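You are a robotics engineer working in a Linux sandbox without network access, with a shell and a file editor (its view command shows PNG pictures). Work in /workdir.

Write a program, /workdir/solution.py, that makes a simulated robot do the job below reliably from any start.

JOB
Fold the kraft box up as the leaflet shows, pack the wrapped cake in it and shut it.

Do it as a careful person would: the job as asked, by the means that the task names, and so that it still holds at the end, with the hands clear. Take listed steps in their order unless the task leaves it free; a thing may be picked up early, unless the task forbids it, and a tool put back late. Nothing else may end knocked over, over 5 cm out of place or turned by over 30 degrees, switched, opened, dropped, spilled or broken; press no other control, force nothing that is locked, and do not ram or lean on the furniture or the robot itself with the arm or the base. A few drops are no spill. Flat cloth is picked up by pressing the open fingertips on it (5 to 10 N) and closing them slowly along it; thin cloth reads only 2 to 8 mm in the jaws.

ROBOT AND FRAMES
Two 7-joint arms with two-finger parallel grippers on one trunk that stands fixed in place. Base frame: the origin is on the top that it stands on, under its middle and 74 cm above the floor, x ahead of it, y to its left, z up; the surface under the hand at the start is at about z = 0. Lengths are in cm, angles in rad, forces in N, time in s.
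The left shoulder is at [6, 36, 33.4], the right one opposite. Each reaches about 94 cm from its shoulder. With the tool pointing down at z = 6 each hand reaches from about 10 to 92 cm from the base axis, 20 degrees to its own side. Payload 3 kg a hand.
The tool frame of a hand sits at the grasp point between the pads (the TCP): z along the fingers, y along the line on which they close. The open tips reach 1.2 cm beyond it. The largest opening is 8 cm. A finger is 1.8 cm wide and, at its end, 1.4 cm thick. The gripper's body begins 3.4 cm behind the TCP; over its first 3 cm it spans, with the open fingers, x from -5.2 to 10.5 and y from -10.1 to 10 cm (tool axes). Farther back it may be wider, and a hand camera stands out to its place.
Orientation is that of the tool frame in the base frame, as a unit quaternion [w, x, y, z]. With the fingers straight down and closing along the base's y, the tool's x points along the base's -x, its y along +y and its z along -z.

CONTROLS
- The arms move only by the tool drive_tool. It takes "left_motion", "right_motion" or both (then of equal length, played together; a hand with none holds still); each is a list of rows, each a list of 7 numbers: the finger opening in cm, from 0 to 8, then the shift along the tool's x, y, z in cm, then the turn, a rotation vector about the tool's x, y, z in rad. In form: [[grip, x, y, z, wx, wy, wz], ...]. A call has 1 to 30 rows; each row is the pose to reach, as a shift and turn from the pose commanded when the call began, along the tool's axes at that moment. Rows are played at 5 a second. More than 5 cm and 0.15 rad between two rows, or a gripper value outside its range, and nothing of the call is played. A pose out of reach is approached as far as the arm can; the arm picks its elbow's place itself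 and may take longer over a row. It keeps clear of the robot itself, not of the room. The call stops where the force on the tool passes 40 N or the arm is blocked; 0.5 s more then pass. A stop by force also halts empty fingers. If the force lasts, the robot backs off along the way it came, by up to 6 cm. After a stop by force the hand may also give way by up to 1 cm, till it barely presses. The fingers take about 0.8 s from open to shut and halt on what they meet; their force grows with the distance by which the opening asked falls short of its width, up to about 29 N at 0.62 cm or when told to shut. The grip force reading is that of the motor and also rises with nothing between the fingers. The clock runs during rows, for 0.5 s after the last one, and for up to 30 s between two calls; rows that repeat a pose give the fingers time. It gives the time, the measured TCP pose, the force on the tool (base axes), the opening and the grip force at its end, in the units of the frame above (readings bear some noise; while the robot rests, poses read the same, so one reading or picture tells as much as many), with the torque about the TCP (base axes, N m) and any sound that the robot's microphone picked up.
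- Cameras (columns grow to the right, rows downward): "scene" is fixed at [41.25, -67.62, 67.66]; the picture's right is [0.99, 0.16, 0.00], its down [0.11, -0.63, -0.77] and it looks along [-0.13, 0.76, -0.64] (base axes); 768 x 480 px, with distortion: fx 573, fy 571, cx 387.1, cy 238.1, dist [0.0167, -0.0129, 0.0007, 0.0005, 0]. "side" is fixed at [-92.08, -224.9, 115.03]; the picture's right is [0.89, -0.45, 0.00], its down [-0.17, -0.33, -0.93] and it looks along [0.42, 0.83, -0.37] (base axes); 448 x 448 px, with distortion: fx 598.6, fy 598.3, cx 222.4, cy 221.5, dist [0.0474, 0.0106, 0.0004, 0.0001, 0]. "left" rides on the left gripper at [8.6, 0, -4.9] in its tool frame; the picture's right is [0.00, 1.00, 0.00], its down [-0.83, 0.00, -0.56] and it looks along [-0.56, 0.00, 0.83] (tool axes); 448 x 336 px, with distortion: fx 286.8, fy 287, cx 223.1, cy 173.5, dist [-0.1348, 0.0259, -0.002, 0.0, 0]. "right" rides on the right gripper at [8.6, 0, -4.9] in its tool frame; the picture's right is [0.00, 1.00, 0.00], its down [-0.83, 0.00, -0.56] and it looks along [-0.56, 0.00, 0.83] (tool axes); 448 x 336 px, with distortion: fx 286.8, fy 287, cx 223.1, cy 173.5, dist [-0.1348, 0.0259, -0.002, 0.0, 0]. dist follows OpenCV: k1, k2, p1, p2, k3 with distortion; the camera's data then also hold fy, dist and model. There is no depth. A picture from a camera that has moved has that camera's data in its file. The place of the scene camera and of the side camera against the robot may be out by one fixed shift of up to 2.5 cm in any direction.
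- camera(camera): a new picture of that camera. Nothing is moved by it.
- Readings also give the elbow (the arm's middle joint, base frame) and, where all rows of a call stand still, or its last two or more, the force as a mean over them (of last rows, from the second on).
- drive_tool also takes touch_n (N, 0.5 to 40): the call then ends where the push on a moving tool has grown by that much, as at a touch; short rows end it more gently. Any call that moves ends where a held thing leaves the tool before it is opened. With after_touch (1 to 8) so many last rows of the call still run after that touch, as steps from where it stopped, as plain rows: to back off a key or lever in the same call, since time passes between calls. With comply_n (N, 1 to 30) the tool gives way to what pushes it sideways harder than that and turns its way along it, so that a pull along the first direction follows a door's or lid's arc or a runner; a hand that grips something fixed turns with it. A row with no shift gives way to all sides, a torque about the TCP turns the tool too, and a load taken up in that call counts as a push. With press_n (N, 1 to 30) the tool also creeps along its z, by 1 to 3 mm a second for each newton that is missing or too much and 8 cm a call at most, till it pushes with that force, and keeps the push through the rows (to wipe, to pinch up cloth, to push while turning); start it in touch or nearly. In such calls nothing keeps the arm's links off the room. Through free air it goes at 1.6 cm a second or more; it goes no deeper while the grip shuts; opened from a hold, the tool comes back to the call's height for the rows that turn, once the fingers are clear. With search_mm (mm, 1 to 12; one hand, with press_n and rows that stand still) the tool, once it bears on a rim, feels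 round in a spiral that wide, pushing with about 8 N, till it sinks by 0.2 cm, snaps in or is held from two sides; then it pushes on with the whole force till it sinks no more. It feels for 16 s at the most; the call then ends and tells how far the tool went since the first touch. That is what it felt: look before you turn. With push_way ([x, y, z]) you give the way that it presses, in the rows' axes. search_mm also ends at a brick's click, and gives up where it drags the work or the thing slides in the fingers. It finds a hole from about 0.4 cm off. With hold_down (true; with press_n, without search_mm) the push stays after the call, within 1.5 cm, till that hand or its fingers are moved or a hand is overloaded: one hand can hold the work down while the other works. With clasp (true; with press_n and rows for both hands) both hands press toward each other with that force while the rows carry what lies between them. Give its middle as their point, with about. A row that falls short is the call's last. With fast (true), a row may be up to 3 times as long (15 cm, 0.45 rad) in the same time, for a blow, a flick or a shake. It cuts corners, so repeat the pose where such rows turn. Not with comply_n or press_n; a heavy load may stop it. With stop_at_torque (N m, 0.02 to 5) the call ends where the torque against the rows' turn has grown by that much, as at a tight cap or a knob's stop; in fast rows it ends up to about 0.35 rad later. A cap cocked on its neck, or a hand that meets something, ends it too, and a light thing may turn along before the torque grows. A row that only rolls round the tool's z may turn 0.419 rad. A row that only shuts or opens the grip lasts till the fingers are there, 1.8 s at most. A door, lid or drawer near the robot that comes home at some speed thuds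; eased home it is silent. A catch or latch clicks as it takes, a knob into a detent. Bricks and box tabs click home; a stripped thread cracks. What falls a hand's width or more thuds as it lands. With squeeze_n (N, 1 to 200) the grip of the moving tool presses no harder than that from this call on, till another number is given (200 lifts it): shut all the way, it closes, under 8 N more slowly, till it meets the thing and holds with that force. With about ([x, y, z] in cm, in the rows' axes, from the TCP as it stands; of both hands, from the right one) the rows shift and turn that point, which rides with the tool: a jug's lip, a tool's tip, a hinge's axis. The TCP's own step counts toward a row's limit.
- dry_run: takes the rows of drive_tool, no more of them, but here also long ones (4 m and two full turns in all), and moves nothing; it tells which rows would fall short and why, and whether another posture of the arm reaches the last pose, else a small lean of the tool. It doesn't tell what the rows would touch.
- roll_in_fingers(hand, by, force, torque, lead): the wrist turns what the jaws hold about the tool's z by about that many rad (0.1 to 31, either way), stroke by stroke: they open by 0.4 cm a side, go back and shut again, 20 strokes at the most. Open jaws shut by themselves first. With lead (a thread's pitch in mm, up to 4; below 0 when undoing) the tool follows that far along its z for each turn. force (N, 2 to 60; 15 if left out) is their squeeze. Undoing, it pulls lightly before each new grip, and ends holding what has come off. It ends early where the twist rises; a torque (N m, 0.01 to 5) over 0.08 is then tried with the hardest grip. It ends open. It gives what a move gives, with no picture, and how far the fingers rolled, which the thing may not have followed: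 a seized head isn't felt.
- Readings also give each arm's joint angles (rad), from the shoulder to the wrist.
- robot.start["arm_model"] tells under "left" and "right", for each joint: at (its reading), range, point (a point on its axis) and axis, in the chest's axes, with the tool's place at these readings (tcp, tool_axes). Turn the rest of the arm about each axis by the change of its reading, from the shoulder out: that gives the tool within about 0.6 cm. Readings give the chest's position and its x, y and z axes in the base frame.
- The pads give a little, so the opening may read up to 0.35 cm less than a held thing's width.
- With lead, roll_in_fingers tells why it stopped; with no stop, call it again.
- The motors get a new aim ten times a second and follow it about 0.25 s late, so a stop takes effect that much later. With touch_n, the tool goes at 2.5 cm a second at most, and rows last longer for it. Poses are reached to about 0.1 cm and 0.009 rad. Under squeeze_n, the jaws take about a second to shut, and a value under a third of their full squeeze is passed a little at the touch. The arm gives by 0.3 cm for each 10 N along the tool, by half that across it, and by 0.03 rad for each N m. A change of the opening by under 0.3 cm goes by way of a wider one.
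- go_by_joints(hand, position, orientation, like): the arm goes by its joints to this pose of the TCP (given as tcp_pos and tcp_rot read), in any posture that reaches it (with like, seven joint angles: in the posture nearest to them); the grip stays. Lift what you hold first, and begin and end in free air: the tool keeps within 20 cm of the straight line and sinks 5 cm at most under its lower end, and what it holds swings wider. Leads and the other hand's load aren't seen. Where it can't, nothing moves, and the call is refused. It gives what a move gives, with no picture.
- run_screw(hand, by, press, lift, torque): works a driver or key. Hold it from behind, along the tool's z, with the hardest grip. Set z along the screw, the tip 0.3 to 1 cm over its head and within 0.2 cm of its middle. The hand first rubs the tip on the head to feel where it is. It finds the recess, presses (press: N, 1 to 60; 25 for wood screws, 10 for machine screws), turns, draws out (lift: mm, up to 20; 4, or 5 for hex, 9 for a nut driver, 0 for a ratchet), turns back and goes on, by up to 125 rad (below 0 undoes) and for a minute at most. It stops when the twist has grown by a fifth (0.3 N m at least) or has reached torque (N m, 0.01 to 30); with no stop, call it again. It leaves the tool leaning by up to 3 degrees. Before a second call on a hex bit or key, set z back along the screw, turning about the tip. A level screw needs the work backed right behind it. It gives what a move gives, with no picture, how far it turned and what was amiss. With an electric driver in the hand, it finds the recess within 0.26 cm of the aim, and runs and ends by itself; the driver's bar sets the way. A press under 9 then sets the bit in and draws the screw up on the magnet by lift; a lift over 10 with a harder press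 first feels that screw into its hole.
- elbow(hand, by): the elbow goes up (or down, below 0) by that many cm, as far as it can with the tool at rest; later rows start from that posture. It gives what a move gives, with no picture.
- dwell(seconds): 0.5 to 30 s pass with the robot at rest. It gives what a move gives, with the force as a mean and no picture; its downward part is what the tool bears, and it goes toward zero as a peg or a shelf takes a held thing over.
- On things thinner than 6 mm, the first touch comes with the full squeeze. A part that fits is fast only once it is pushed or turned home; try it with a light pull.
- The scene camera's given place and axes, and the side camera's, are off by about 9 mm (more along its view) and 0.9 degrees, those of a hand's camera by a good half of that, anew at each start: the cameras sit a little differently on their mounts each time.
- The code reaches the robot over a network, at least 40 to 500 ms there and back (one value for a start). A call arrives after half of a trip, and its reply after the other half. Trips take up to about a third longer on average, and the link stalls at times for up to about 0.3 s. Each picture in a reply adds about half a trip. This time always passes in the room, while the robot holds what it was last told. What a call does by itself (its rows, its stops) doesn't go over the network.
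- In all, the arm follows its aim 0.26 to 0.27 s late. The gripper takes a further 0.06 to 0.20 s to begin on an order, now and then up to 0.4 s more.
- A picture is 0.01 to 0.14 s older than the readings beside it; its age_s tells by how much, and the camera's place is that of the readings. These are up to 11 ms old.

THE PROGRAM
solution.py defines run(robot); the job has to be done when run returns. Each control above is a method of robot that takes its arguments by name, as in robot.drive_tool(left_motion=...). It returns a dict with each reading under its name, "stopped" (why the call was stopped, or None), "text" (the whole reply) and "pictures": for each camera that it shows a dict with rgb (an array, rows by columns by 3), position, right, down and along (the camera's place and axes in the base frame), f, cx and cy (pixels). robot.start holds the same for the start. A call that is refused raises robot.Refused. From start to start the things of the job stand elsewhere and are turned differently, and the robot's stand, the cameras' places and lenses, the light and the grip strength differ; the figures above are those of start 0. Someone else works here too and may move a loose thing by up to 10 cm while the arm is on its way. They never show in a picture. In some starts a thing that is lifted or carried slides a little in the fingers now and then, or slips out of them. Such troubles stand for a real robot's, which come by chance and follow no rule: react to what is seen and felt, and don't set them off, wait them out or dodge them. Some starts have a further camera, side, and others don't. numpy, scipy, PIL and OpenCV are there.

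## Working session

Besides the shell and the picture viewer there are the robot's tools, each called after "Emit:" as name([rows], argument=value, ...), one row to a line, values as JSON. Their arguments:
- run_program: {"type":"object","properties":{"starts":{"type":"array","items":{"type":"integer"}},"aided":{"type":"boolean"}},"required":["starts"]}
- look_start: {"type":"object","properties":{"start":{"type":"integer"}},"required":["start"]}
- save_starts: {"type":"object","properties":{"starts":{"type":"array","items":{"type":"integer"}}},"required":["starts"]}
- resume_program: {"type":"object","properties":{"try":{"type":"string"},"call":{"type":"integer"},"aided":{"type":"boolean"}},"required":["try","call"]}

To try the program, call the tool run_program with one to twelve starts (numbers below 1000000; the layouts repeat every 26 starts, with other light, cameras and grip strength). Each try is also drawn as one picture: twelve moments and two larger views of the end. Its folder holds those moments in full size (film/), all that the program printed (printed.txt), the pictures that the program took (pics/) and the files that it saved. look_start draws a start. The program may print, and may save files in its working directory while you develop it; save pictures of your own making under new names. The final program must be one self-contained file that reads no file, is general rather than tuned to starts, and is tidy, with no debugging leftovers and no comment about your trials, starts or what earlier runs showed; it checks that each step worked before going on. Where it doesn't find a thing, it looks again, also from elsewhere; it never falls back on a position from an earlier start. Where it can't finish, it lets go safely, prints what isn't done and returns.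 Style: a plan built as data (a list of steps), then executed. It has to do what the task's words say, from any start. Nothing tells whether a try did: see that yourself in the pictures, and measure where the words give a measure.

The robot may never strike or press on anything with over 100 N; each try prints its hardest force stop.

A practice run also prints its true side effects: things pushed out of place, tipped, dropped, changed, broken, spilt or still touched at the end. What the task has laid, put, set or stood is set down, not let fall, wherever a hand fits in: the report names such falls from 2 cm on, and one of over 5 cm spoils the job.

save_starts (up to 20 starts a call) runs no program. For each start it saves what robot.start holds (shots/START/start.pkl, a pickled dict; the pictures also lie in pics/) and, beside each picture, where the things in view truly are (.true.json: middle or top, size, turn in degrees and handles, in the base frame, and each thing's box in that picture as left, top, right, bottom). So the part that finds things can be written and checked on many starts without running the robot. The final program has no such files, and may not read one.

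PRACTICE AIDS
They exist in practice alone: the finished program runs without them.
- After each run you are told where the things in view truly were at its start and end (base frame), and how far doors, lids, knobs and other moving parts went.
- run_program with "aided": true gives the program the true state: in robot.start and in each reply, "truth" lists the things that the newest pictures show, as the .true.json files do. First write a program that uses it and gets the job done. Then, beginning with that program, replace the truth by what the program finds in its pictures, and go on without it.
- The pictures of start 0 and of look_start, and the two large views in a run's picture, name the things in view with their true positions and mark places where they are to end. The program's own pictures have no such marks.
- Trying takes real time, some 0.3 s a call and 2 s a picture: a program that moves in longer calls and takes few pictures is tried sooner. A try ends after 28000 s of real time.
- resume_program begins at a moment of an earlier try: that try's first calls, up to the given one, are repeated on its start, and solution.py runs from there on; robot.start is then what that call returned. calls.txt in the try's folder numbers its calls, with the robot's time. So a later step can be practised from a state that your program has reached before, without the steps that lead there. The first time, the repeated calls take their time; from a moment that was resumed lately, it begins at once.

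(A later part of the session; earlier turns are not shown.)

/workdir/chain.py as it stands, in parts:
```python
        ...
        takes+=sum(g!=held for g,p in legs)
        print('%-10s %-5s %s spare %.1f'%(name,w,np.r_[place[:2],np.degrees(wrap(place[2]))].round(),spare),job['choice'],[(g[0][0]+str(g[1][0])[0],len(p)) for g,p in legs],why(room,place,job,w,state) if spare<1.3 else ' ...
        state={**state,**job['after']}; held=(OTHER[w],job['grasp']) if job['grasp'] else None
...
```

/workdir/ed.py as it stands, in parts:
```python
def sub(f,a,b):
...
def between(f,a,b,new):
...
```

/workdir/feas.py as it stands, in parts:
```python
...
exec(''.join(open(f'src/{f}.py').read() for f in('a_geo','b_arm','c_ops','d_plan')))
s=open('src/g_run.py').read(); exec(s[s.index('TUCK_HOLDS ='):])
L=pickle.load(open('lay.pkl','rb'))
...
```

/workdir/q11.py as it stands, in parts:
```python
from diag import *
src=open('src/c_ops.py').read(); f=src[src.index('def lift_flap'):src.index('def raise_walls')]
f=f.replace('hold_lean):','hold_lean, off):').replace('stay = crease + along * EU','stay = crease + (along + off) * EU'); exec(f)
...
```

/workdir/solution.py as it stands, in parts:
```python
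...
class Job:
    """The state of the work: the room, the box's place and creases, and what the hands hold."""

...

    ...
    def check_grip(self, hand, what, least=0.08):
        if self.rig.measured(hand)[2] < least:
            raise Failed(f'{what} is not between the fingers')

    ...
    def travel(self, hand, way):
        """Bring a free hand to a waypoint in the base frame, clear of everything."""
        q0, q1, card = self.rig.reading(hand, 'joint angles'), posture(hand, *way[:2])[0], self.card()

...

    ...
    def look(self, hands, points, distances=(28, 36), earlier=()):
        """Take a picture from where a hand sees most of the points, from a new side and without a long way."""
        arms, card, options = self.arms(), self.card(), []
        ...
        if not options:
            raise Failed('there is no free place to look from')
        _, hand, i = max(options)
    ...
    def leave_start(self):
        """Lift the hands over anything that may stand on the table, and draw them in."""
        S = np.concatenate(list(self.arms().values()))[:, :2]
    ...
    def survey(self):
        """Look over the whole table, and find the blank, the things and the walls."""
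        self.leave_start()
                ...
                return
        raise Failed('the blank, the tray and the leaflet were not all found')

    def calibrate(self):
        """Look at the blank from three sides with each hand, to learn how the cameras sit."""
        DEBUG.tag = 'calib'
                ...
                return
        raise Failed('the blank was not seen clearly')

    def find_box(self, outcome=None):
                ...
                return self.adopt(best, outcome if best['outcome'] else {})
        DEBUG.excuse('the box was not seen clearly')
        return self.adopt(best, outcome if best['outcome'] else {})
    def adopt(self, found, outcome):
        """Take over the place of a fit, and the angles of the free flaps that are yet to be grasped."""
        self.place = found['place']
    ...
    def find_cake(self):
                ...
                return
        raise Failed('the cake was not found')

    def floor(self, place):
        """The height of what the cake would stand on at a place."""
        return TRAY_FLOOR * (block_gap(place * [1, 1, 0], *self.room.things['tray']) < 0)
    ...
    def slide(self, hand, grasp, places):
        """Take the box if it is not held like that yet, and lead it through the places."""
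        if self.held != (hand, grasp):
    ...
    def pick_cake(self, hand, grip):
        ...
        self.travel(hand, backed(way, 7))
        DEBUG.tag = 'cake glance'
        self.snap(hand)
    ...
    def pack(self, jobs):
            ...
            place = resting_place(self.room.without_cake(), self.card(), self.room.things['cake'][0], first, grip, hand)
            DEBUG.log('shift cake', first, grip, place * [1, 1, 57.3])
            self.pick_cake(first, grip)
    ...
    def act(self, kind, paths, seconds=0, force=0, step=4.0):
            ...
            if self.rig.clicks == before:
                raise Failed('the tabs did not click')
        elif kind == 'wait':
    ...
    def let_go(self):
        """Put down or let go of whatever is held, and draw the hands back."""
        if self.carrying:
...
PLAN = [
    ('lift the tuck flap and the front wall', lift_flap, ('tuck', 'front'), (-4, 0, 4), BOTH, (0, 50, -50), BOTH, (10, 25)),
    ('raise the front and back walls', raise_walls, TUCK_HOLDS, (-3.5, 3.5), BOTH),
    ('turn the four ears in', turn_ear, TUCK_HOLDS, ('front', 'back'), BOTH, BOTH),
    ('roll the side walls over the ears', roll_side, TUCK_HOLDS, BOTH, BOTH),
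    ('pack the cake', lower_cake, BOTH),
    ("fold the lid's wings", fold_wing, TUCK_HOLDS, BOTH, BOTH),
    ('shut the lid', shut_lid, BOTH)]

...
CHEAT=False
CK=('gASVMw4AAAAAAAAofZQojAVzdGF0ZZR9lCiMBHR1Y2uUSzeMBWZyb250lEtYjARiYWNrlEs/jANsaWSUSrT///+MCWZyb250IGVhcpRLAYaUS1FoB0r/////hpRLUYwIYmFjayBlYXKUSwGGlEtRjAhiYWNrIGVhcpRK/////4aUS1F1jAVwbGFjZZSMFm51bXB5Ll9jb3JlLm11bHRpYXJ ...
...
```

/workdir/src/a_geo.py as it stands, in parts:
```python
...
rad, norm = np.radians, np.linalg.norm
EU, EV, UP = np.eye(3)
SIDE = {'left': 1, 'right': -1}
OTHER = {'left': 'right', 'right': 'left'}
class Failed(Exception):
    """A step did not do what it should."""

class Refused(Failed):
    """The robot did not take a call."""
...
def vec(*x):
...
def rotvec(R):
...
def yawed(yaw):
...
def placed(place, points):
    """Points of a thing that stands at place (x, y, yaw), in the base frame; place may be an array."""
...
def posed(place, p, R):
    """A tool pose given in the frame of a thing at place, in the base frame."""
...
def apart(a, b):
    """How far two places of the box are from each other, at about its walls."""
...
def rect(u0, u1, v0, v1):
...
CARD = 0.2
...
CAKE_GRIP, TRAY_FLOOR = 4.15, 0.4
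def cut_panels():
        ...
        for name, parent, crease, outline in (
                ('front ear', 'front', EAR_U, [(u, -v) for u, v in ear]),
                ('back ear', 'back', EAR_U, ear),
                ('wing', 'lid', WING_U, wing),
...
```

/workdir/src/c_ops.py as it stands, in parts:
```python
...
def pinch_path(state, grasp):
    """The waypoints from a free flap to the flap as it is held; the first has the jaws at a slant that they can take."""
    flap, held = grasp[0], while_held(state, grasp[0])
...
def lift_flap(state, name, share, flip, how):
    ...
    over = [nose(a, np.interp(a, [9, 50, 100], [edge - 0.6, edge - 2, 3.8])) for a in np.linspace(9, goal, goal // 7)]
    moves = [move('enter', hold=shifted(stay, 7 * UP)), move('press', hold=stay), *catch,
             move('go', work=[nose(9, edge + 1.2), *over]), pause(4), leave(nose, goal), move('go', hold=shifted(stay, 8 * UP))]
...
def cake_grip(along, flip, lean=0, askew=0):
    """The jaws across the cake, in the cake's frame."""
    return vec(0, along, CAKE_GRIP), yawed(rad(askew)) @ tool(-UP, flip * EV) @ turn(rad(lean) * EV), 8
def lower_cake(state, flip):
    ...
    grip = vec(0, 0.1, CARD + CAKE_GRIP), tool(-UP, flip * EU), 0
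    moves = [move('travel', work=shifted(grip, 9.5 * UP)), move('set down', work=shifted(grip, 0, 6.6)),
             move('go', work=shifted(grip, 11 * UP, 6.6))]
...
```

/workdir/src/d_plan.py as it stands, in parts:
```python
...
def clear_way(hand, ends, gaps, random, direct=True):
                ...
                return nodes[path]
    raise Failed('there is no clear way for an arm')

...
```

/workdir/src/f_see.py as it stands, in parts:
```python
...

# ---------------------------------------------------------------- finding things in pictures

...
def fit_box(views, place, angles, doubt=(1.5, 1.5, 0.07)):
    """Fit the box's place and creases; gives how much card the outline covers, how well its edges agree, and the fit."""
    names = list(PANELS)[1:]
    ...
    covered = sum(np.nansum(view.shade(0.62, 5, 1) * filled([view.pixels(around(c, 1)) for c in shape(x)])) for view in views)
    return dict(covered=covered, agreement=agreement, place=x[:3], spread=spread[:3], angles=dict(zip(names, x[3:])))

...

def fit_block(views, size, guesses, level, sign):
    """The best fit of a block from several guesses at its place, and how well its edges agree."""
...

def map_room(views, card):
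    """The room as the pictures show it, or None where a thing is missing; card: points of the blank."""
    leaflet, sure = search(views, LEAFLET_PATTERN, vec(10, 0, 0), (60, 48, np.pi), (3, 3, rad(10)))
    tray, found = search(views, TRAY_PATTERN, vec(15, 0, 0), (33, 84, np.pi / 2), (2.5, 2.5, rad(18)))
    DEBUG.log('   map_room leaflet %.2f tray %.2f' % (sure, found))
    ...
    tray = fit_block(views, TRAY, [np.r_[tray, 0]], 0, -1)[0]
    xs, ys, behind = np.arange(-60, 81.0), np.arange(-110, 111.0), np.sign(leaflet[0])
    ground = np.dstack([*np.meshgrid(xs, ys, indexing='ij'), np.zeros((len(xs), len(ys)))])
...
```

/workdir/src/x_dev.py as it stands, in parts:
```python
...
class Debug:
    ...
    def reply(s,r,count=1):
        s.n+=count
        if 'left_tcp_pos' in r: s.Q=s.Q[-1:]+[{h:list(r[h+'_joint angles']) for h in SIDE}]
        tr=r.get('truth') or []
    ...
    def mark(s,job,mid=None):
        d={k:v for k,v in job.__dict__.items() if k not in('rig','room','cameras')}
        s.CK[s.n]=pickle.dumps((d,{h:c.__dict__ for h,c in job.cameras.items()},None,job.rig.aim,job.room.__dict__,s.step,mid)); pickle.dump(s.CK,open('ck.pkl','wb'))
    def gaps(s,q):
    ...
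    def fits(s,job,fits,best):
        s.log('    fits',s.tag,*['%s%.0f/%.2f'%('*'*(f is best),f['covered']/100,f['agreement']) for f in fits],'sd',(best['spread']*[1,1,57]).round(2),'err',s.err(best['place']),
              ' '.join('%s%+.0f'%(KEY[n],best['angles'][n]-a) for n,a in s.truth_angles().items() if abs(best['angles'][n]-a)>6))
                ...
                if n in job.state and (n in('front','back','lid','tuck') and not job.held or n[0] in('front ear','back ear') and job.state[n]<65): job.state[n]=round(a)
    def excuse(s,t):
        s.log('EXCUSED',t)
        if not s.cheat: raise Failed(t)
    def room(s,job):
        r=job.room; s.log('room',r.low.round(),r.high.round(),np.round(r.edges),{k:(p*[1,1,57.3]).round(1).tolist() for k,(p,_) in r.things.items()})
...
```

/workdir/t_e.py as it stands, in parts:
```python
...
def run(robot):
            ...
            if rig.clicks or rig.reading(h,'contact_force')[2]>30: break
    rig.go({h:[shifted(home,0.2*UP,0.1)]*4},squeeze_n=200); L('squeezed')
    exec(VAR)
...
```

View /tmp/a.png

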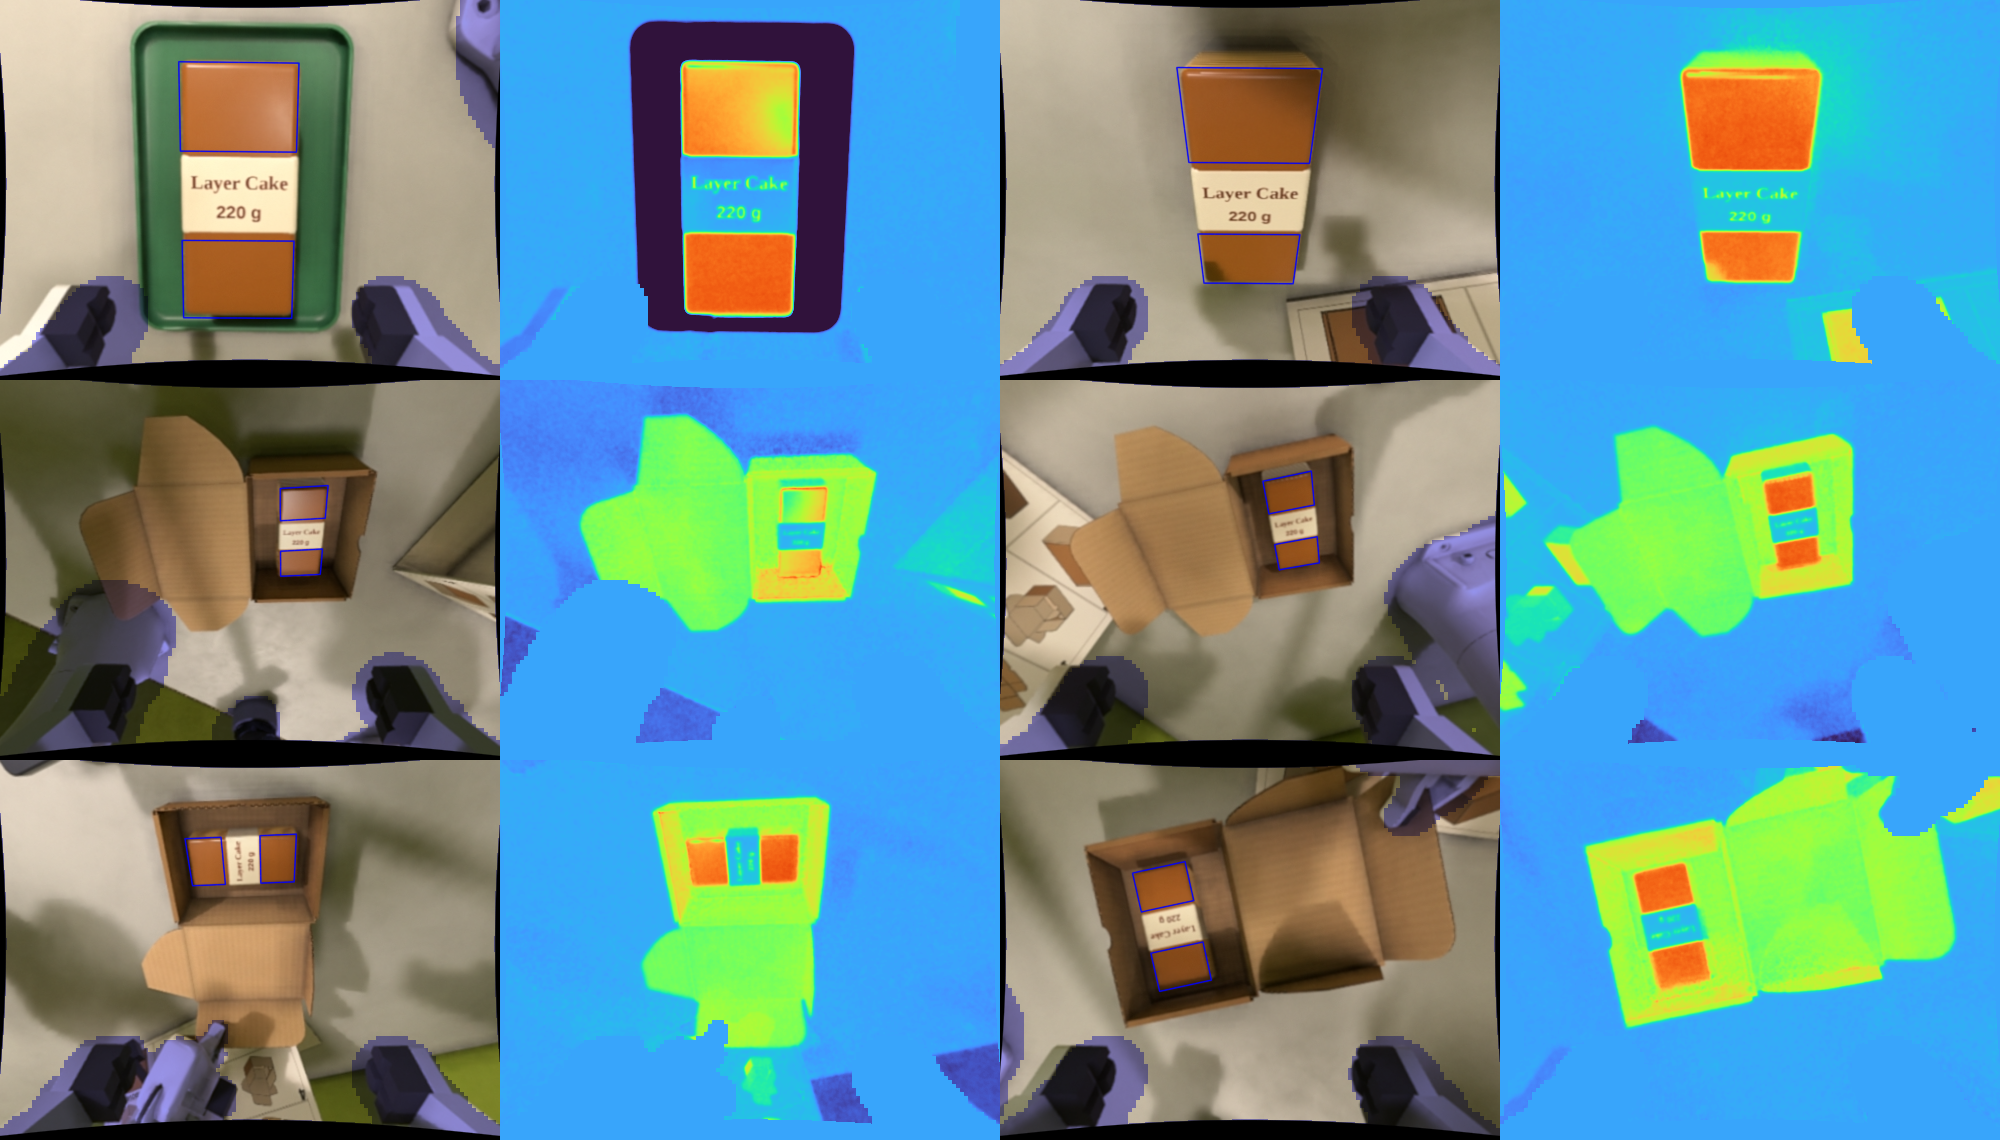

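```bash
cd /workdir && cat > /tmp/e2.py <<'EOF'
from ed import *
f='src/f_see.py'
between(f,'def fit_block(','def map_room','''def find_tray(views, centre, spans):
    """The tray's place, or None if it is not in view."""
    place, sure = search(views, TRAY_PATTERN, centre, (*spans, np.pi / 2), (2.5, 2.5, rad(18)))
    DEBUG.log('    tray %.2f' % sure, (place * [1, 1, 57.3]).round(1))
    if sure > 0.45:
        return fit(views, partial(block, TRAY), np.r_[place, 0], vec(1.5, 1.5, 0.15, 0.1), 0, -1)[0][:3]


def fit_cake(views, place, floor):
    """How well the brown top of the cake, on both sides of its label, fits near a place; and where."""
    def shape(x):
        return [placed(x[:3], np.c_[rect(-2.68, 2.68, s * 1.92, s * 6.15), np.full(4, x[3])]) for s in BOTH]

    x, _, agreement = fit(views, shape, np.r_[place, floor + CAKE[2]], vec(1.5, 1.5, 0.15, 0.1), 1.5)
    return agreement, x[:3]


''')
between(f,"    tray, found = search(views, TRAY_PATTERN","    xs, ys, behind",'''    tray = find_tray(views, vec(15, 0, 0), (33, 84))
    DEBUG.log('   map_room leaflet %.2f' % sure)
    if sure < 0.25 or tray is None:
        return None
''')
sub(f,'''    return dict(covered=covered, agreement=agreement, place=x[:3], spread=spread[:3], angles=dict(zip(names, x[3:])))''',
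'''    return dict(score=covered / 1e4 + agreement, agreement=agreement, place=x[:3], spread=spread[:3] @ [1, 1, 12],
                angles=dict(zip(names, x[3:])))''')
sub(f,'''"""Fit the box's place and creases; gives how much card the outline covers, how well its edges agree, and the fit."""''',
'''"""Fit the box's place and creases; the score grows with the card that the outline covers and the edges that agree."""''')
f='src/x_dev.py'
sub(f,'''*['%s%.0f/%.2f'%('*'*(f is best),f['covered']/100,f['agreement']) for f in fits],'sd',(best['spread']*[1,1,57]).round(2)''','''*['%s%.2f/%.2f'%('*'*(f is best),f['score'],f['agreement']) for f in fits],'sd %.2f'%best['spread']''')
sub(f,'''    def excuse(s,t):
        s.log('EXCUSED',t)
        if not s.cheat: raise Failed(t)
''','')
EOF
PYTHONPATH=. python3 /tmp/e2.py
cat > src/g_run.py <<'EOF'


# ---------------------------------------------------------------- doing the job

class Job:
    """The state of the work: the room, the box's place and creases, and what the hands hold."""

    def __init__(self, robot):
        self.rig, self.cameras = Rig(robot), {hand: Camera() for hand in SIDE}
        self.room, self.state = Room(), {}
        self.place = self.anchor = None  # where the box was seen, and where the hand that holds it takes it to be
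        self.cake = None  # where the cake was seen
        self.held = self.carrying = None  # (hand, grasp) on the box, and (hand, grip) on the cake
        self.attempt, self.mishaps, self.shunned = None, (), []  # what is being tried, how it may end, what has failed
        self.random = np.random.default_rng(0)

    def world(self, way, place=None):
        return *posed(self.place if place is None else place, *way[:2]), way[2]

    def bound(self, state):
        """The creases that the hand on the box sets."""
        return while_held(state, self.held[1][0]) if self.held and self.held[1] not in PRESSES else {}

    def angles(self, changes=()):
        state = {**self.state, **dict(changes)}
        return {**state, **self.bound(state)}

    def card(self):
        return cKDTree(-99 * UP[None] if self.place is None else placed(self.place, card_points(self.state, self.angles())))

    def arms(self):
        return {hand: self.rig.spheres(hand) for hand in SIDE}

    def free_hands(self):
        return [hand for hand in SIDE if hand != (self.held or self.carrying or [None])[0]]

    def check_grip(self, hand, what, least=0.08):
        if self.rig.measured(hand)[2] < least:
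            raise Failed(f'{what} is not between the fingers')

    # ---- free moves

    def gaps(self, hand, card, q):
        """An arm's distance to the robot, the things, the card, the table and the other arm, for rows of joint angles."""
        (p, R, S), radii = forward(hand, q), RADII.copy()
        if self.carrying and self.carrying[0] == hand:
            ends, radii[:2] = [(4.5 * s, 0, CAKE_GRIP - 2.5) for s in BOTH], 3.2
        else:
            ends, radii[:2] = [(0, s * (self.rig.aim[hand][2] / 2 + 0.7), -0.6) for s in BOTH], 1.9
        S[:, :2] = p[:, None] + np.array(ends) @ np.swapaxes(R, 1, 2)
        kinds = body_gap(S, SIDE[hand]), self.room.things_gap(S), card.query(S)[0] - 0.5, S[..., 2]
        return np.stack([*((d - radii)[:, :-2].min(-1) for d in kinds), arm_gap(S, self.rig.spheres(OTHER[hand])) - 1], -1)

    def travel(self, hand, way):
        """Bring a free hand to a waypoint in the base frame, clear of everything."""
        gaps = partial(self.gaps, hand, self.card())
        for direct in (True, False, False):
            ends = np.array([self.rig.reading(hand, 'joint angles'), posture(hand, *way[:2])[0]])
            stops = clear_way(hand, ends, gaps, self.random, direct)
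            DEBUG.log('   travel', hand, len(stops) - 2, gaps(ends).round(1).tolist())
            with suppress(Refused):
                for q in [q for a, b in zip(stops, stops[1:]) for q in hops(hand, a, b)]:
                    self.rig.jump(hand, q)
                if abs(self.rig.aim[hand][2] - way[2]) > 0.01:
                    self.rig.go({hand: [way]})
                return
        raise Failed('the robot refuses the way for an arm')

    def park(self, *hands):
        for hand in sorted(hands, key=lambda hand: -self.rig.aim[hand][0][2]):
            way = park_way(hand)
            if norm(self.rig.measured(hand)[0] - way[0]) > 1:
                self.travel(hand, (*way[:2], self.rig.aim[hand][2]))

    # ---- looking

    def snap(self, hand):
        picture = self.rig.call('camera', camera=hand)['pictures'][hand]
        DEBUG.view(self, hand, picture)
        fingers = [finger_spheres(*self.rig.measured(h)) for h in SIDE]
        return View(self.cameras[hand], picture, np.concatenate([blockers(self.arms(), hand), *fingers]))

    def look(self, hands, points, distances=(28, 36), earlier=()):
        """Take a picture from where a hand sees most of the points, from a new side and without a long way."""
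        arms, card, options = self.arms(), self.card(), []
        p, R = map(np.array, zip(*viewpoints(points.mean(0), distances)))
        for hand in hands:
            room, S, q = self.room.arm_room(hand, p, R)
            beside = arm_gap(S, arms[OTHER[hand]], RADII + SWAY) - 4 * bool(self.held)
            room = np.minimum.reduce([room, beside, (card.query(S)[0] - RADII).min(-1) - 1])
            way = norm(q - self.rig.reading(hand, 'joint angles'), axis=1)
            for i in np.flatnonzero((room > 2) & (p[:, 0] > 6)):
                seen = in_sight(p[i], R[i], points, blockers({**arms, hand: S[i]}, hand)).mean()
                novel = min([norm(rotvec(view.axes.T @ R[i] @ LENS)) for view in earlier], default=0)
                options.append((seen - 0.03 * way[i] + 0.25 * min(novel, 1.6), hand, i))
        for _, hand, i in sorted(options, reverse=True)[:12:4]:
            with suppress(Blocked):
                self.travel(hand, (p[i], R[i], 8))
                return self.snap(hand)
        raise Blocked('there is no free place to look from')

    def looks(self, hands, points):
        """Pictures of something from more and more places; gives the last two each time."""
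        views = []
        for distances in ((28, 36), (28, 36, 45), (40, 50), (45, 55, 65)):
            with suppress(Blocked):
                views.append(self.look(hands, points, distances, views))
                yield views[-2:]

    def leave_start(self):
        """Lift the hands over anything that may stand on the table, and draw them in."""
        S = np.concatenate(list(self.arms().values()))[:, :2]
        self.room = Room(np.minimum(self.room.low, S.min(0) - 6), np.maximum(self.room.high, S.max(0) + 6))
        self.rig.go({hand: [(vec(*p[:2], max(p[2], 32)), R, 8)] for hand, (p, R, _) in self.rig.aim.items()})
        for hand in sorted(SIDE, key=lambda hand: norm(self.rig.aim[hand][0] - park_way(hand)[0])):
            self.park(hand)
        self.room = Room()

    def survey(self):
        """Look over the whole table, and find the blank, the things and the walls."""
        self.leave_start()
        patch = np.array([(x, y, 0) for x in range(-20, 21, 8) for y in range(-20, 21, 8)])
        strip = np.array([(x, y, 0) for x in range(0, 25, 2) for y in range(-64, 65, 2)])
        seen = {}
        for _ in range(3):
            DEBUG.tag = 'survey'
            for hand, s in SIDE.items():
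                for centre in ((50, 14 * s, 6), (14, 62 * s, 0), (18, 14 * s, 0), (-22, 14 * s, 6)):
                    seen[centre] = self.look([hand], patch + centre, (34, 42, 52, 65), [seen[centre]] if centre in seen else [])
                self.park(hand)
                own = [view.at(view.warmth, strip) for view in seen.values() if view.camera is self.cameras[hand]]
                self.cameras[hand].table = np.nanpercentile(own, 35)
            views = list(seen.values())
            place, sure = search(views, card_pattern({}), vec(12, 0, 0), (24, 36, np.pi), (3, 3, rad(12)))
            blank = placed(place, card_pattern({})[0])
            if sure > 0.45 and (room := map_room(views, blank)):
                self.room, self.place = room, place
                self.calibrate()
                self.room = map_room(views, blank) or room
                self.cake = self.room.things['cake'][0]
                DEBUG.room(self)
                return
        raise Failed('the blank, the tray and the leaflet were not all found')

    def calibrate(self):
        """Look at the blank from three sides with each hand, to learn how the cameras sit."""
        DEBUG.tag = 'calib'
        for _ in range(3):
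            views = []
            for hand in SIDE:
                for n, distances in enumerate(((34, 42), (28, 36), (22, 28))):
                    views.append(self.look([hand], placed(self.place, card_points({})), distances, views[len(views) - n:]))
                self.park(hand)
            place = search(views[3:], card_pattern({}), self.place, (14, 14, 0.7), (2, 2, rad(8)))[0]
            self.place, agreement = calibrate(views, list(self.cameras.values()), place)
            DEBUG.judge(self, 'calib', dict(agreement=agreement))
            if agreement > 0.8:
                return
        raise Failed('the blank was not seen clearly')

    def find_box(self, outcomes=({},), hands=None):
        """Look at the box until its model fits, and give that of the outcomes which it shows; the first is expected."""
        DEBUG.tag = 'find'
        rivals = [self.angles(outcome) for outcome in outcomes]
        for views in self.looks(hands or self.free_hands(), placed(self.place, card_points(*rivals))):
            fits = [fit_box(views, self.place, angles) for angles in rivals]
            if max(found['agreement'] for found in fits) < 0.8:
                fits += [fit_box(views, search(views, card_pattern(angles), self.place, (14, 14, 0.7), (2, 2, rad(8)))[0], angles)
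                         for angles in rivals]
            for found in fits[::len(rivals)]:
                found['score'] += 0.04
            best = max(fits, key=lambda found: found['score'])
            DEBUG.fits(self, fits, best)
            if best['agreement'] > 0.65 and best['spread'] < 0.6:
                misses = [sum(abs(angle - angles.get(name, 0)) for name, angle in best['angles'].items()) for angles in rivals]
                self.state.update(outcome := outcomes[np.argmin(misses)])
                self.adopt(best)
                return outcome
        raise Failed('the box was not seen clearly')

    def adopt(self, found):
        """Take over the place of a fit, and the angles of the free flaps that are yet to be grasped."""
        self.place = found['place']
        for name, angle in self.state.items():
            loose = name in ('front', 'back', 'lid', 'tuck') and name not in self.bound(self.state)
            if loose or name[0] in ('front ear', 'back ear') and angle < 65:
                self.state[name] = round(found['angles'][name])
        DEBUG.judge(self, DEBUG.tag, found)

    def approach(self, hand, way):
        """Bring a hand to a waypoint in the box frame, and make sure that the box is still where it was seen."""
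        self.travel(hand, self.world(way))
        DEBUG.tag = 'glance'
        before, found = self.place, fit_box([self.snap(hand)], self.place, self.angles(), (0.5, 0.5, 0.02))
        DEBUG.fits(self, [found], found)
        if found['agreement'] > 0.7:
            return self.adopt(found)
        self.find_box(hands=[hand])
        if apart(self.place, before) > 2:
            raise Failed('the box has been moved')
        self.travel(hand, self.world(way))

    def in_box(self, place):
        return block_gap(place * [1, 1, 0], self.place, 2 * vec(HALF_U, HALF_V, 1)) < 0

    def floor(self, place):
        """The height of what the cake would stand on at a place."""
        return CARD if self.in_box(place) else TRAY_FLOOR * (block_gap(place * [1, 1, 0], *self.room.things['tray']) < 0)

    def note_cake(self, place):
        self.cake, self.room = place, self.room.without_cake()
        if not self.in_box(place):
            self.room.things['cake'] = place, CAKE + self.floor(place) * UP

    def spot_cake(self, views):
        """Note where pictures show the tray and the cake; tells whether they show the cake."""
        tray = find_tray(views, self.room.things['tray'][0], (15, 15))
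        if tray is not None:
            self.room.things['tray'] = tray, TRAY
        guesses = (self.cake, self.room.things['tray'][0],
                   search(views, CAKE_PATTERN, self.cake, (27, 27, np.pi / 2), (1.5, 1.5, rad(15)))[0])
        agreement, place = max((fit_cake(views, guess, self.floor(guess)) for guess in guesses), key=lambda found: found[0])
        DEBUG.cake(place, agreement)
        if agreement > 0.55:
            self.note_cake(place)
        return agreement > 0.55

    def find_cake(self):
        """Look for the cake where it was last, then on its tray and in the box."""
        DEBUG.tag = 'cake'
        for place in (self.cake, self.room.things['tray'][0], self.place):
            if any(map(self.spot_cake, self.looks(self.free_hands(), placed(place, ring(8, 11, 3))))):
                return
        raise Failed('the cake was not found')

    def tray_moved(self, places):
        """Look at the tray if a shift of it could get in the way of work at the places."""
        DEBUG.tag = 'tray'
        before = self.room.things['tray'][0]
        if block_gap(placed(places, card_points(self.state)), before, TRAY).min() < 18:
            with suppress(Blocked):
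                self.spot_cake([self.look(self.free_hands(), placed(before, ring(12, 15, 0)), (36, 50, 65))])
        return norm((self.room.things['tray'][0] - before)[:2]) > 2

    # ---- holding and sliding the box

    def press(self, hand, way, force, stay=True):
        self.rig.go({hand: [shifted(way, 0.7 * UP)]})
        self.rig.resync(hand)
        self.rig.play({hand: [shifted(way, -0.4 * UP)]}, step=0.2, touch_n=4)
        self.bear(hand, force, stay, 1)

    def bear(self, hand, force, stay=True, rows=8):
        down = (self.rig.aim[hand][1].T @ -UP).tolist()
        self.rig.play({hand: [self.rig.aim[hand]] * rows}, press_n=force, push_way=down, hold_down=stay)
        self.rig.resync(hand)

    def take(self, hand, grasp):
        """Press on the flat blank, or pinch a flap: softly at first, then set it upright and squeeze."""
        self.attempt = hand, grasp
        wide = 0 if grasp in PRESSES else 3 if grasp[0] == 'front' and 'cake' in self.state else 5
        first = press_way(*grasp) if grasp in PRESSES else pinch_path(self.state, grasp)[0]
        self.approach(hand, backed(first, 7, wide))
        self.held, self.anchor = (hand, grasp), self.place
        if grasp in PRESSES:
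            return self.press(hand, self.world(first), 7, stay=False)
        first, *path = map(self.world, pinch_path(self.state, grasp))
        self.rig.go({hand: [shifted(first, 0, wide)]})
        self.rig.go({hand: [first]}, squeeze_n=4)
        DEBUG.state(self, 'take1', hand)
        self.check_grip(hand, 'the flap')
        self.rig.go({hand: path}, step=1)
        self.rig.settle(hand, path[-1])
        self.rig.go({hand: path[-1:]}, squeeze_n=200)
        DEBUG.state(self, 'take3', hand)
        self.check_grip(hand, 'the flap')

    def release(self):
        """Lean a pinched flap back to where it rests, and draw the hand off."""
        if self.held:
            (hand, grasp), self.held = self.held, None
            if grasp not in PRESSES:
                path = [self.world(way, self.anchor) for way in pinch_path(self.state, grasp)[:0:-1]]
                self.rig.go({hand: path + [shifted(path[-1], 0, 2 if 'cake' in self.state else 4)] * 3}, squeeze_n=200)
            self.rig.go({hand: [backed(self.rig.aim[hand], 7)]})

    def slide(self, hand, grasp, places):
        """Take the box if it is not held like that yet, and lead it through the places."""
        if self.held and self.held != (hand, grasp):
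            self.release()
            self.find_box()
            if apart(self.place, places[0]) > 4:
                return False
        if not self.held or len(places) > 1:
            self.park(OTHER[hand])
        if not self.held:
            self.take(hand, grasp)
        way = grasp_way(self.state, grasp)
        if grasp in PRESSES and len(places) > 1:
            way = shifted(way, (self.rig.aim[hand][0][2] - way[0][2]) * UP)
            path = [self.world(way, self.anchor + 1.15 * (place - places[0])) for place in places[1:]]
            self.place = places[-1]
            self.rig.go({hand: path}, step=0.8, press_n=7, push_way=(path[0][1].T @ -UP).tolist())
            self.rig.resync(hand)
            self.release()
            return False
        for k in range(1, len(places), 8):
            self.rig.go({hand: [self.world(way, place) for place in places[k:k + 8]]})
            self.check_grip(hand, 'the flap')
            self.place = self.anchor = places[k:k + 8][-1]
            self.rig.mend_posture(hand)
        DEBUG.state(self, 'slid')
        return True

    def arrange(self, build, choices, workers=SIDE):
        """Slide the box to where a variant of a fold can be done, and take the hold that it needs."""
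        for n in range(9):
            routes = Routes(self.room, self.place, self.state, self.held, self.shunned)
            job, worker, legs, spare = choose(routes, variants(build, self.state, *choices), 1 + n * n / 2, workers)
            DEBUG.log('==', worker, job['choice'], 'spare %.1f' % spare, [(g, (p[-1] * [1, 1, 57.3]).round()) for g, p in legs])
            if n == 0 and self.tray_moved(np.concatenate([self.place[None], *(places for _, places in legs)])):
                continue
            hold = (OTHER[worker], job['grasp']) if job['grasp'] else None
            legs = [(grasp, places) for grasp, places in legs if len(places) > 1 or grasp == hold != self.held]
            arrived = all(self.slide(*grasp, places) for grasp, places in legs)
            if arrived and not hold:
                self.release()
            elif arrived and self.held != hold:
                self.slide(*hold, self.place[None])
            if any(len(places) > 1 for _, places in legs):
                self.find_box()
            job = build(self.state, *job['choice']) and variants(build, self.state, *zip(job['choice']))[0]
            here = self.place[None]
            if job and self.held == hold:
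                room = self.room.fold_room(here, self.room.card_room(here, card_points(*job['states'])), job, worker, self.state)
                DEBUG.log('   room here %.1f' % room[0])
                if room[0] > max(SCANT, min(spare, 1.6) - 0.6 - 0.2 * n):
                    self.park(*(() if hold else SIDE))
                    return job, worker
        raise Failed('the box could not be brought to a place with room')

    # ---- the cake

    def cake_way(self, grip, place, opening):
        return shifted(self.world(cake_grip(*grip), place), self.floor(place) * UP, opening)

    def pick_cake(self, hand, grip):
        wide, lift = (6.8, 9) if self.in_box(self.cake) else (8, 3)
        self.park(OTHER[hand])
        self.travel(hand, backed(self.cake_way(grip, self.cake, wide), 7))
        DEBUG.tag = 'cake glance'
        agreement, place = fit_cake([self.snap(hand)], self.cake, self.floor(self.cake))
        DEBUG.cake(place, agreement)
        if agreement < 0.4 or apart(place, self.cake) > 2:
            raise Failed('the cake is not where it was seen')
        way = self.cake_way(grip, place, 0)
        self.rig.go({hand: [shifted(backed(way, 4), 0, wide), shifted(way, 0, wide)]}, step=2)
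        self.rig.go({hand: [way]}, squeeze_n=14)
        DEBUG.state(self, 'cake', hand)
        self.check_grip(hand, 'the cake', 4)
        self.cake, self.carrying, self.room = place, (hand, grip), self.room.without_cake()
        self.rig.go({hand: [shifted(way, lift * UP)]}, step=1)
        self.check_grip(hand, 'the cake', 4)

    def set_down(self, hand, way):
        """Lower the cake till it stands, at about the height of a waypoint, and open the fingers."""
        self.check_grip(hand, 'the cake', 4)
        above = self.rig.aim[hand]
        self.rig.play({hand: [shifted(way, 2 * UP, 0)]}, step=0.5, touch_n=5)
        if self.rig.measured(hand)[0][2] > way[0][2] + 2.5:
            self.rig.go({hand: [above]})
            raise Failed('something is in the way of the cake')
        self.rig.play({hand: [shifted(way, -0.8 * UP, 0)]}, step=0.25, touch_n=4)
        self.rig.resync(hand)
        self.rig.go({hand: [shifted(self.rig.aim[hand], 0.05 * UP, way[2])]}, squeeze_n=200)
        self.carrying = None

    def put_cake(self, place):
        hand, grip = self.carrying
        wide, lift = (6.8, 9.5) if self.in_box(place) else (8, 3.5)
        self.travel(hand, shifted(self.cake_way(grip, place, 0), lift * UP))
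        self.set_down(hand, self.cake_way(grip, place, wide))
        self.note_cake(place)
        self.rig.go({hand: [backed(self.rig.aim[hand], 7)]})

    def pack(self, build, choices):
        """Bring the box and the cake into the reach of one hand, put the cake in, and see that it leaves room for the flaps."""
        def best(hands, slanted=False):
            return best_grip(self.room.without_cake(), self.card(), self.cake, hands, slanted)

        def lies_well():
            u, v, _ = ((placed(self.cake, ring(*CAKE[:2] / 2, 0)) - self.place * [1, 1, 0]) @ yawed(self.place[2])).T
            return abs(u).max() < 7.2 and abs(v).max() < 5

        if not self.held:
            self.find_cake()
        if not lies_well():
            job, hand = self.arrange(build, choices, [hand for hand in SIDE if best([hand])[0] > 1] or SIDE)
            self.find_cake()
            if best([hand])[0] < 1 and not self.in_box(self.cake):
                _, first, grip = best(SIDE, True)
                place = resting_place(self.room.without_cake(), self.card(), self.cake, first, grip, hand)
                DEBUG.log('shift cake', first, grip, place * [1, 1, 57.3])
                self.pick_cake(first, grip)
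                self.put_cake(place)
            self.pick_cake(hand, best([hand])[2])
            self.execute(job, hand)
            self.note_cake(self.place + np.pi / 2 * UP)
            self.find_cake()
        self.state.pop('cake', None)
        if lies_well():
            self.state['cake'] = 1

    # ---- folds

    def crease(self, build, choices):
        """Make one fold, and see that it has taken."""
        job, worker = self.arrange(build, choices)
        if self.held and self.state.get('back', 0) > 30 and all(self.state.get(('outer', s), 0) < 80 for s in BOTH):
            along = yawed(self.anchor[2]) @ EV
            self.anchor = self.anchor + along * ((self.place - self.anchor) @ along)
        self.execute(job, worker)
        self.confirm(job)

    def confirm(self, job):
        if self.held:
            self.check_grip(self.held[0], 'the flap')
        outcomes = [job['after'], {}, *(mishap for mishap in job['mishaps'] if mishap != job['after'])]
        if self.find_box(outcomes) != job['after']:
            raise Failed('the fold has not taken')
        self.mishaps = ()

    def execute(self, job, worker, first=0):
        self.attempt, self.mishaps = (worker, job['choice']), job['mishaps']
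        hands = {'work': worker, 'hold': OTHER[worker]}
        for k, (kind, paths, options) in list(enumerate(job['moves']))[first:]:
            DEBUG.mark(self, (job['choice'], worker, k))
            if kind == 'enter':
                (role, (way,)), = paths.items()
                self.approach(hands[role], way)
            else:
                places = {'work': self.place, 'hold': self.anchor if self.held else self.place}
                self.act(kind, {hands[role]: [self.world(way, places[role]) for way in path]
                                for role, path in paths.items()}, **options)
            DEBUG.state(self, kind, hands[next(iter(paths), 'work')])

    def act(self, kind, paths, seconds=0, force=0, step=4.0):
        hand, path = next(iter(paths.items()), (None, None))
        if kind == 'travel':
            self.travel(hand, path[0])
        elif kind == 'go':
            self.rig.go(paths, step=step)
        elif kind == 'carry':
            self.rig.go(paths)
            self.check_grip(hand, 'the ear')
        elif kind == 'settle':
            for way in path:
                self.rig.settle(hand, way)
        elif kind == 'press':
            self.press(hand, path[0], force)
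        elif kind == 'bear':
            self.bear(hand, force, False)
        elif kind == 'lift':
            self.rig.go({hand: [shifted(self.rig.aim[hand], 2.5 * UP)] * 2})
            self.rig.resync(hand)
        elif kind == 'pinch':
            self.rig.go({hand: [shifted(path[0], 0, self.rig.aim[hand][2])]}, step=1)
            self.rig.go(paths, squeeze_n=force)
            self.check_grip(hand, 'the ear')
        elif kind == 'touch':
            self.rig.play(paths, step=0.25, touch_n=force)
        elif kind == 'set down':
            self.set_down(hand, path[0])
        elif kind == 'click':
            self.click(hand, path[0])
        elif kind == 'wait':
            self.rig.call('dwell', seconds=seconds)

    def click(self, hand, way):
        """Squeeze a side wall together, ease the grip, and push the wall down with the palm till both tabs click."""
        for force in (18, 24, 30):
            self.rig.go({hand: [shifted(way, 0.2 * UP, 0.1)] * 4}, squeeze_n=200)
            DEBUG.state(self, 'squeezed', hand)
            self.rig.go({hand: [shifted(way, 0.2 * UP)] * 6})
            self.rig.play({hand: [shifted(way, -1.3 * UP)]}, step=0.15, touch_n=force)
            DEBUG.state(self, 'pushed', hand)
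            self.rig.resync(hand)
            self.rig.go({hand: [shifted(self.rig.aim[hand], 0.2 * UP)]})
            if self.rig.clicks >= 2:
                self.rig.clicks = 0
                return
        raise Failed('the tabs did not click')

    def let_go(self):
        """Put down or let go of whatever is held, and draw the hands back."""
        if self.carrying:
            p, _, opening = self.rig.measured(self.carrying[0])
            if opening > 4:
                self.put_cake(self.cake)
            else:
                self.cake, self.carrying = vec(*p[:2], self.cake[2]), None
        for hand in self.free_hands():
            self.rig.resync(hand)
            way, opening = shifted(self.rig.aim[hand], 0.5 * UP), self.rig.measured(hand)[2]
            if way[0][2] < 14:
                loose = shifted(way, 0, np.clip(opening + 1.2, 2.5, 8))
                self.rig.play({hand: [way, loose, loose, loose, backed(loose, 7)]}, squeeze_n=200)
        self.release()

    def perform(self, build, *choices):
        """Do a step of the plan as often as it is needed; where it fails, let go, look, and try it another way."""
        trouble, self.shunned = None, []
        for _ in range(11):
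            try:
                if trouble:
                    self.let_go()
                    self.find_box([{}, *self.mishaps])
                trouble, self.attempt, self.mishaps = None, None, ()
                if not variants(build, self.state, *choices):
                    return
                DEBUG.mark(self)
                DEBUG.log('CK', DEBUG.n, build.__name__, self.state)
                (self.pack if build is lower_cake else self.crease)(build, choices)
            except Failed as failure:
                DEBUG.failed(self, failure)
                trouble = failure
                self.shunned.append(self.attempt)
        raise trouble or Failed('it does not stay so')


TUCK_HOLDS = PINCHES['tuck']
PLAN = [
    ('lift the tuck flap and the front wall', lift_flap, ('tuck', 'front'), (0, 0.5, -0.5, 1, -1), BOTH, STAYS),
    ('raise the front and back walls', raise_walls, TUCK_HOLDS, (-3.5, 3.5), BOTH),
    ('turn the four ears in', turn_ear, TUCK_HOLDS, ('front', 'back'), BOTH, BOTH),
    ('roll the side walls over the ears', roll_side, TUCK_HOLDS, BOTH, BOTH),
    ('pack the cake', lower_cake, BOTH),
    ("fold the lid's wings", fold_wing, TUCK_HOLDS, BOTH, BOTH),
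    ('shut the lid', shut_lid, BOTH)]


def run(robot):
    job, steps = Job(robot), list(PLAN)
    try:
        job.survey()
        while steps:
            job.perform(*steps[0][1:])
            del steps[0]
    except Failed as trouble:
        print(f'Stopped, as {trouble}. Not done: {"; ".join(step[0] for step in steps)}.')
    for last in (job.let_go, partial(job.park, 'left'), partial(job.park, 'right')):
        try:
            last()
        except Failed as trouble:
            print(f'A hand is not drawn back, as {trouble}.')
EOF
cat > /tmp/e3.py <<'EOF'
from ed import *
sub('src/a_geo.py','''class Refused(Failed):''','''class Blocked(Failed):
    """There is no room for a move."""


class Refused(Failed):''')
sub('src/d_plan.py',"raise Failed('there is no clear way for an arm')","raise Blocked('there is no clear way for an arm')")
sub('src/g_run.py',"raise Failed('the robot refuses the way for an arm')","raise Blocked('the robot refuses the way for an arm')")
sub('src/c_ops.py',"move('press', hold=stay)","move('press', dict(force=27), hold=stay)")
EOF
PYTHONPATH=. python3 /tmp/e3.py
cat > t_a.py <<'EOF'
import base64,os,traceback,time
def run(robot):
    DEBUG.reply(robot.start,0); job=Job(robot); first=0; mid=None; DEBUG.cheat=CHEAT
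    try:
        if CK:
            d,cams,clicks,job.rig.aim,room,first,mid=pickle.loads(base64.b64decode(CK[0])); DEBUG.n=CK[1]; job.__dict__.update(d); job.rig.clicks=clicks or 0
            for h in SIDE: job.cameras[h].__dict__.update(cams[h])
            job.room.__dict__.update(room); DEBUG.state(job,'resume')
        else: job.survey()
        for k,(name,*step) in list(enumerate(PLAN))[first:]:
            DEBUG.step=k
            if mid:
                j=dict(step[0](job.state,*mid[0]),choice=mid[0]); job.execute(j,mid[1],mid[2] if CK[2] is None else CK[2]); mid=None
                if step[0] is not lower_cake: job.confirm(j)
            job.perform(*step)
        DEBUG.log('DONE'); job.let_go(); job.park(*SIDE)
    except (Failed,Stop) as e: DEBUG.log('GAVE UP',e)
    except Exception: DEBUG.log('CRASH',traceback.format_exc())
    DEBUG.log('  ALL',' '.join('%s=%.0f'%(SHORT[n[10:]],x['now']) for n,x in sorted(DEBUG.T.items()) if n[10:] in SHORT and abs(x['now'])>0.7),'cpu %.0f'%time.process_time(),'t %.0f'%job.rig.last['time_s'],'calls',DEBUG.n)
EOF
sed -i 's/for h,c in job.cameras.items()},None,job.rig.aim/for h,c in job.cameras.items()},job.rig.clicks,job.rig.aim/' src/x_dev.py
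python3 mk2.py t_a.py; cat sm.py lg.sh;  cat f1.txt f2.txt | grep -E '^==|NONE|spare (-|0\.[0-4])|takes|^  ' | cut -c1-110 | paste -sd' ' | sed 's/== /\n== /g; s/  */ /g'
```

```text
import sys,glob,re,os
# sm.py [run] : failures per start, with the lines before
n=sys.argv[1] if sys.argv[1:] else sorted(os.listdir('runs'))[-1][:3]; ctx=int(sys.argv[2]) if sys.argv[2:] else 1
for d in sorted(glob.glob('runs/%s_*'%n)):
    L=[re.sub(r' q3 .*| +(?= )|np.float64|np.int64','',l.rstrip()) for l in open(d+'/log.txt')]; step=''; print('##',d[9:],len(L),'lines')
    for i,l in enumerate(L):
        if l.startswith('CK'): step=l
        if l.startswith(('FAILED','GAVE','CRASH','DONE','EXCUSED')):
            print(' ',i+1,step,'>',l[:150])
            if l.startswith('CRASH'): print('     ',*L[-5:-1],sep='\n      ')
            elif l.startswith(('FAILED','GAVE UP ')) and l!='GAVE UP':
                for k in L[max(0,i-ctx):i]:
                    if not k.startswith('FAILED'): print('       ',k[:190])
        elif '!!' in l and re.search('leant|struck|knock|thud|touch(ed|es)|moved by|Someone',l): print(' ',i+1,step,l[:150])
#!/bin/bash
# lg.sh run:start range
sed -n "$2p" runs/${1/:/_start}/log.txt | sed 's/np.float64//g; s/np.int64//g; s/  */ /g; s/\([0-9]\)\.\([] ]\)/\1\2/g; s/ t=[0-9]*//; s/ t0 / /; s/hand out of reach, approached as far as the arm can//' | python3 -c "
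import sys,re
last={}
for l in sys.stdin:
    l=l.rstrip()
    if '|' in l:
        a,b=l.split('|',1); bx=b[b.index('box'):] if 'box' in b else b[b.index('q3'):]
        d=dict(re.findall(r'(\w+)=(-?\d+)',b)); ch=' '.join(k+'='+v for k,v in d.items() if abs(int(v)-int(last.get(k,0)))>2)
        for k,v in d.items():
            if abs(int(v)-int(last.get(k,0)))>2: last[k]=v
        l=a+'| '+ch+' '+(bx if '$3' else re.sub(' ?q3.*','',bx))
    print(l[:230])
"

== 2 [ 11.3 -17.8] 115.0 lift_flap right [ 21. -12. 115.] spare 0.4 ('front', -1, 1, (-30, 40, -1, 3.5)) [('l0', 9)] {'hold swing': 0. lift_flap right [ 23. -12. -165.] spare 0.4 ('tuck', -1, 1, (0, 25, 1, 0)) [('rf', 16)] {'table': 0.4, 'wor takes 11 cpu 44 
== 7 [ 10.7 -17.4] 100.0 lift_flap right [ 21. -15. 100.] spare -0.2 ('front', -0.5, 1, (-55, 25, 1, 3.5)) [('l0', 8)] {'arms': -0.2, takes 10 cpu 40 
== 11 [ 8.7 -18.4] 98.0 takes 12 cpu 43 
== 17 [ 7.9 -18.2] 51.0 takes 13 cpu 45 
== 23 [ 12.8 -19. ] 109.0 lift_flap left [ 19. -15. 109.] spare -0.3 ('front', 0, 1, (-30, 40, -1, 3.5)) [('l0', 6)] {'hold q4': -0.3, takes 11 cpu 47 
== 24 [ 2.2 19.7] -118.0 lift_flap NONE 49 -0.9 [ -4. 16. -118.] right ('tuck', 1, 1, (-30, 40, -1, 3.5)) {'hold q4': -0.9, 'hold body10': -0.6} -1.0 [ 2. 30. -118.] left ('tuck', 1, -1, (55, 25, -1, 0)) {'arms': -7.8} least 0.3 card 3.9 lift_flap NONE 677 -1.0 [ -4. 18. -98.] left ('front', 1, -1, (30, 40, -1, 0)) {'arms': -2.0, 'work q1': -1.0} -1.1 [ -4. 16. -98.] left ('front', 1, -1, (30, 40, -1, -3.5)) {'arms': -1.8, 'work body10': -1.1, 'hol raise_walls left [ 34. -22. -158.] spare 0.4 ((0, 0, 1), 3.5, 1) [('rt', 37)] {'card/things': 0.4, 'hold th fold_wing NONE 3083 -1.3 [ 12. 4. 312.] right ((0, 0, -1), 1, -1) {'work things': -1.3, 'work swing': -0.8} -2.2 [ 18. -22. 242.]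 left ((0, 0, 1), -1, -1) {'work swing': -2.2, 'work things': -1.9, 'work q7': -1.1 fold_wing NONE 3692 -2.1 [ 34. -20. 362.] right ((0, 0, 1), -1, -1) {'work swing': -2.1, 'work q4': -1.9, 'arms': -1.9} -2.1 [ 34. -20. 362.] right ((0, 0, -1), -1, -1) {'work swing': -2.1, 'work q4': -1.9, 'arms': -1.9} lea takes 6 cpu 75 
== 12 [12.6 15. ] 104.0 takes 9 cpu 69 
== 15 [20.3 26.8] 88.0 
== 0 [13.4 13. ] -93.0 takes 10 cpu 62 
== 1 [ 18.3 -20.4] -99.0 takes 10 cpu 71 
== 3 [13.9 5.8] -97.0 takes 10 cpu 58 
== 4 [ 13.6 -17.1] 62.0 takes 11 cpu 46 
== 6 [ 9.5 19.4] 60.0 takes 10 cpu 67 
== 8 [18.6 23.5] 94.0
```

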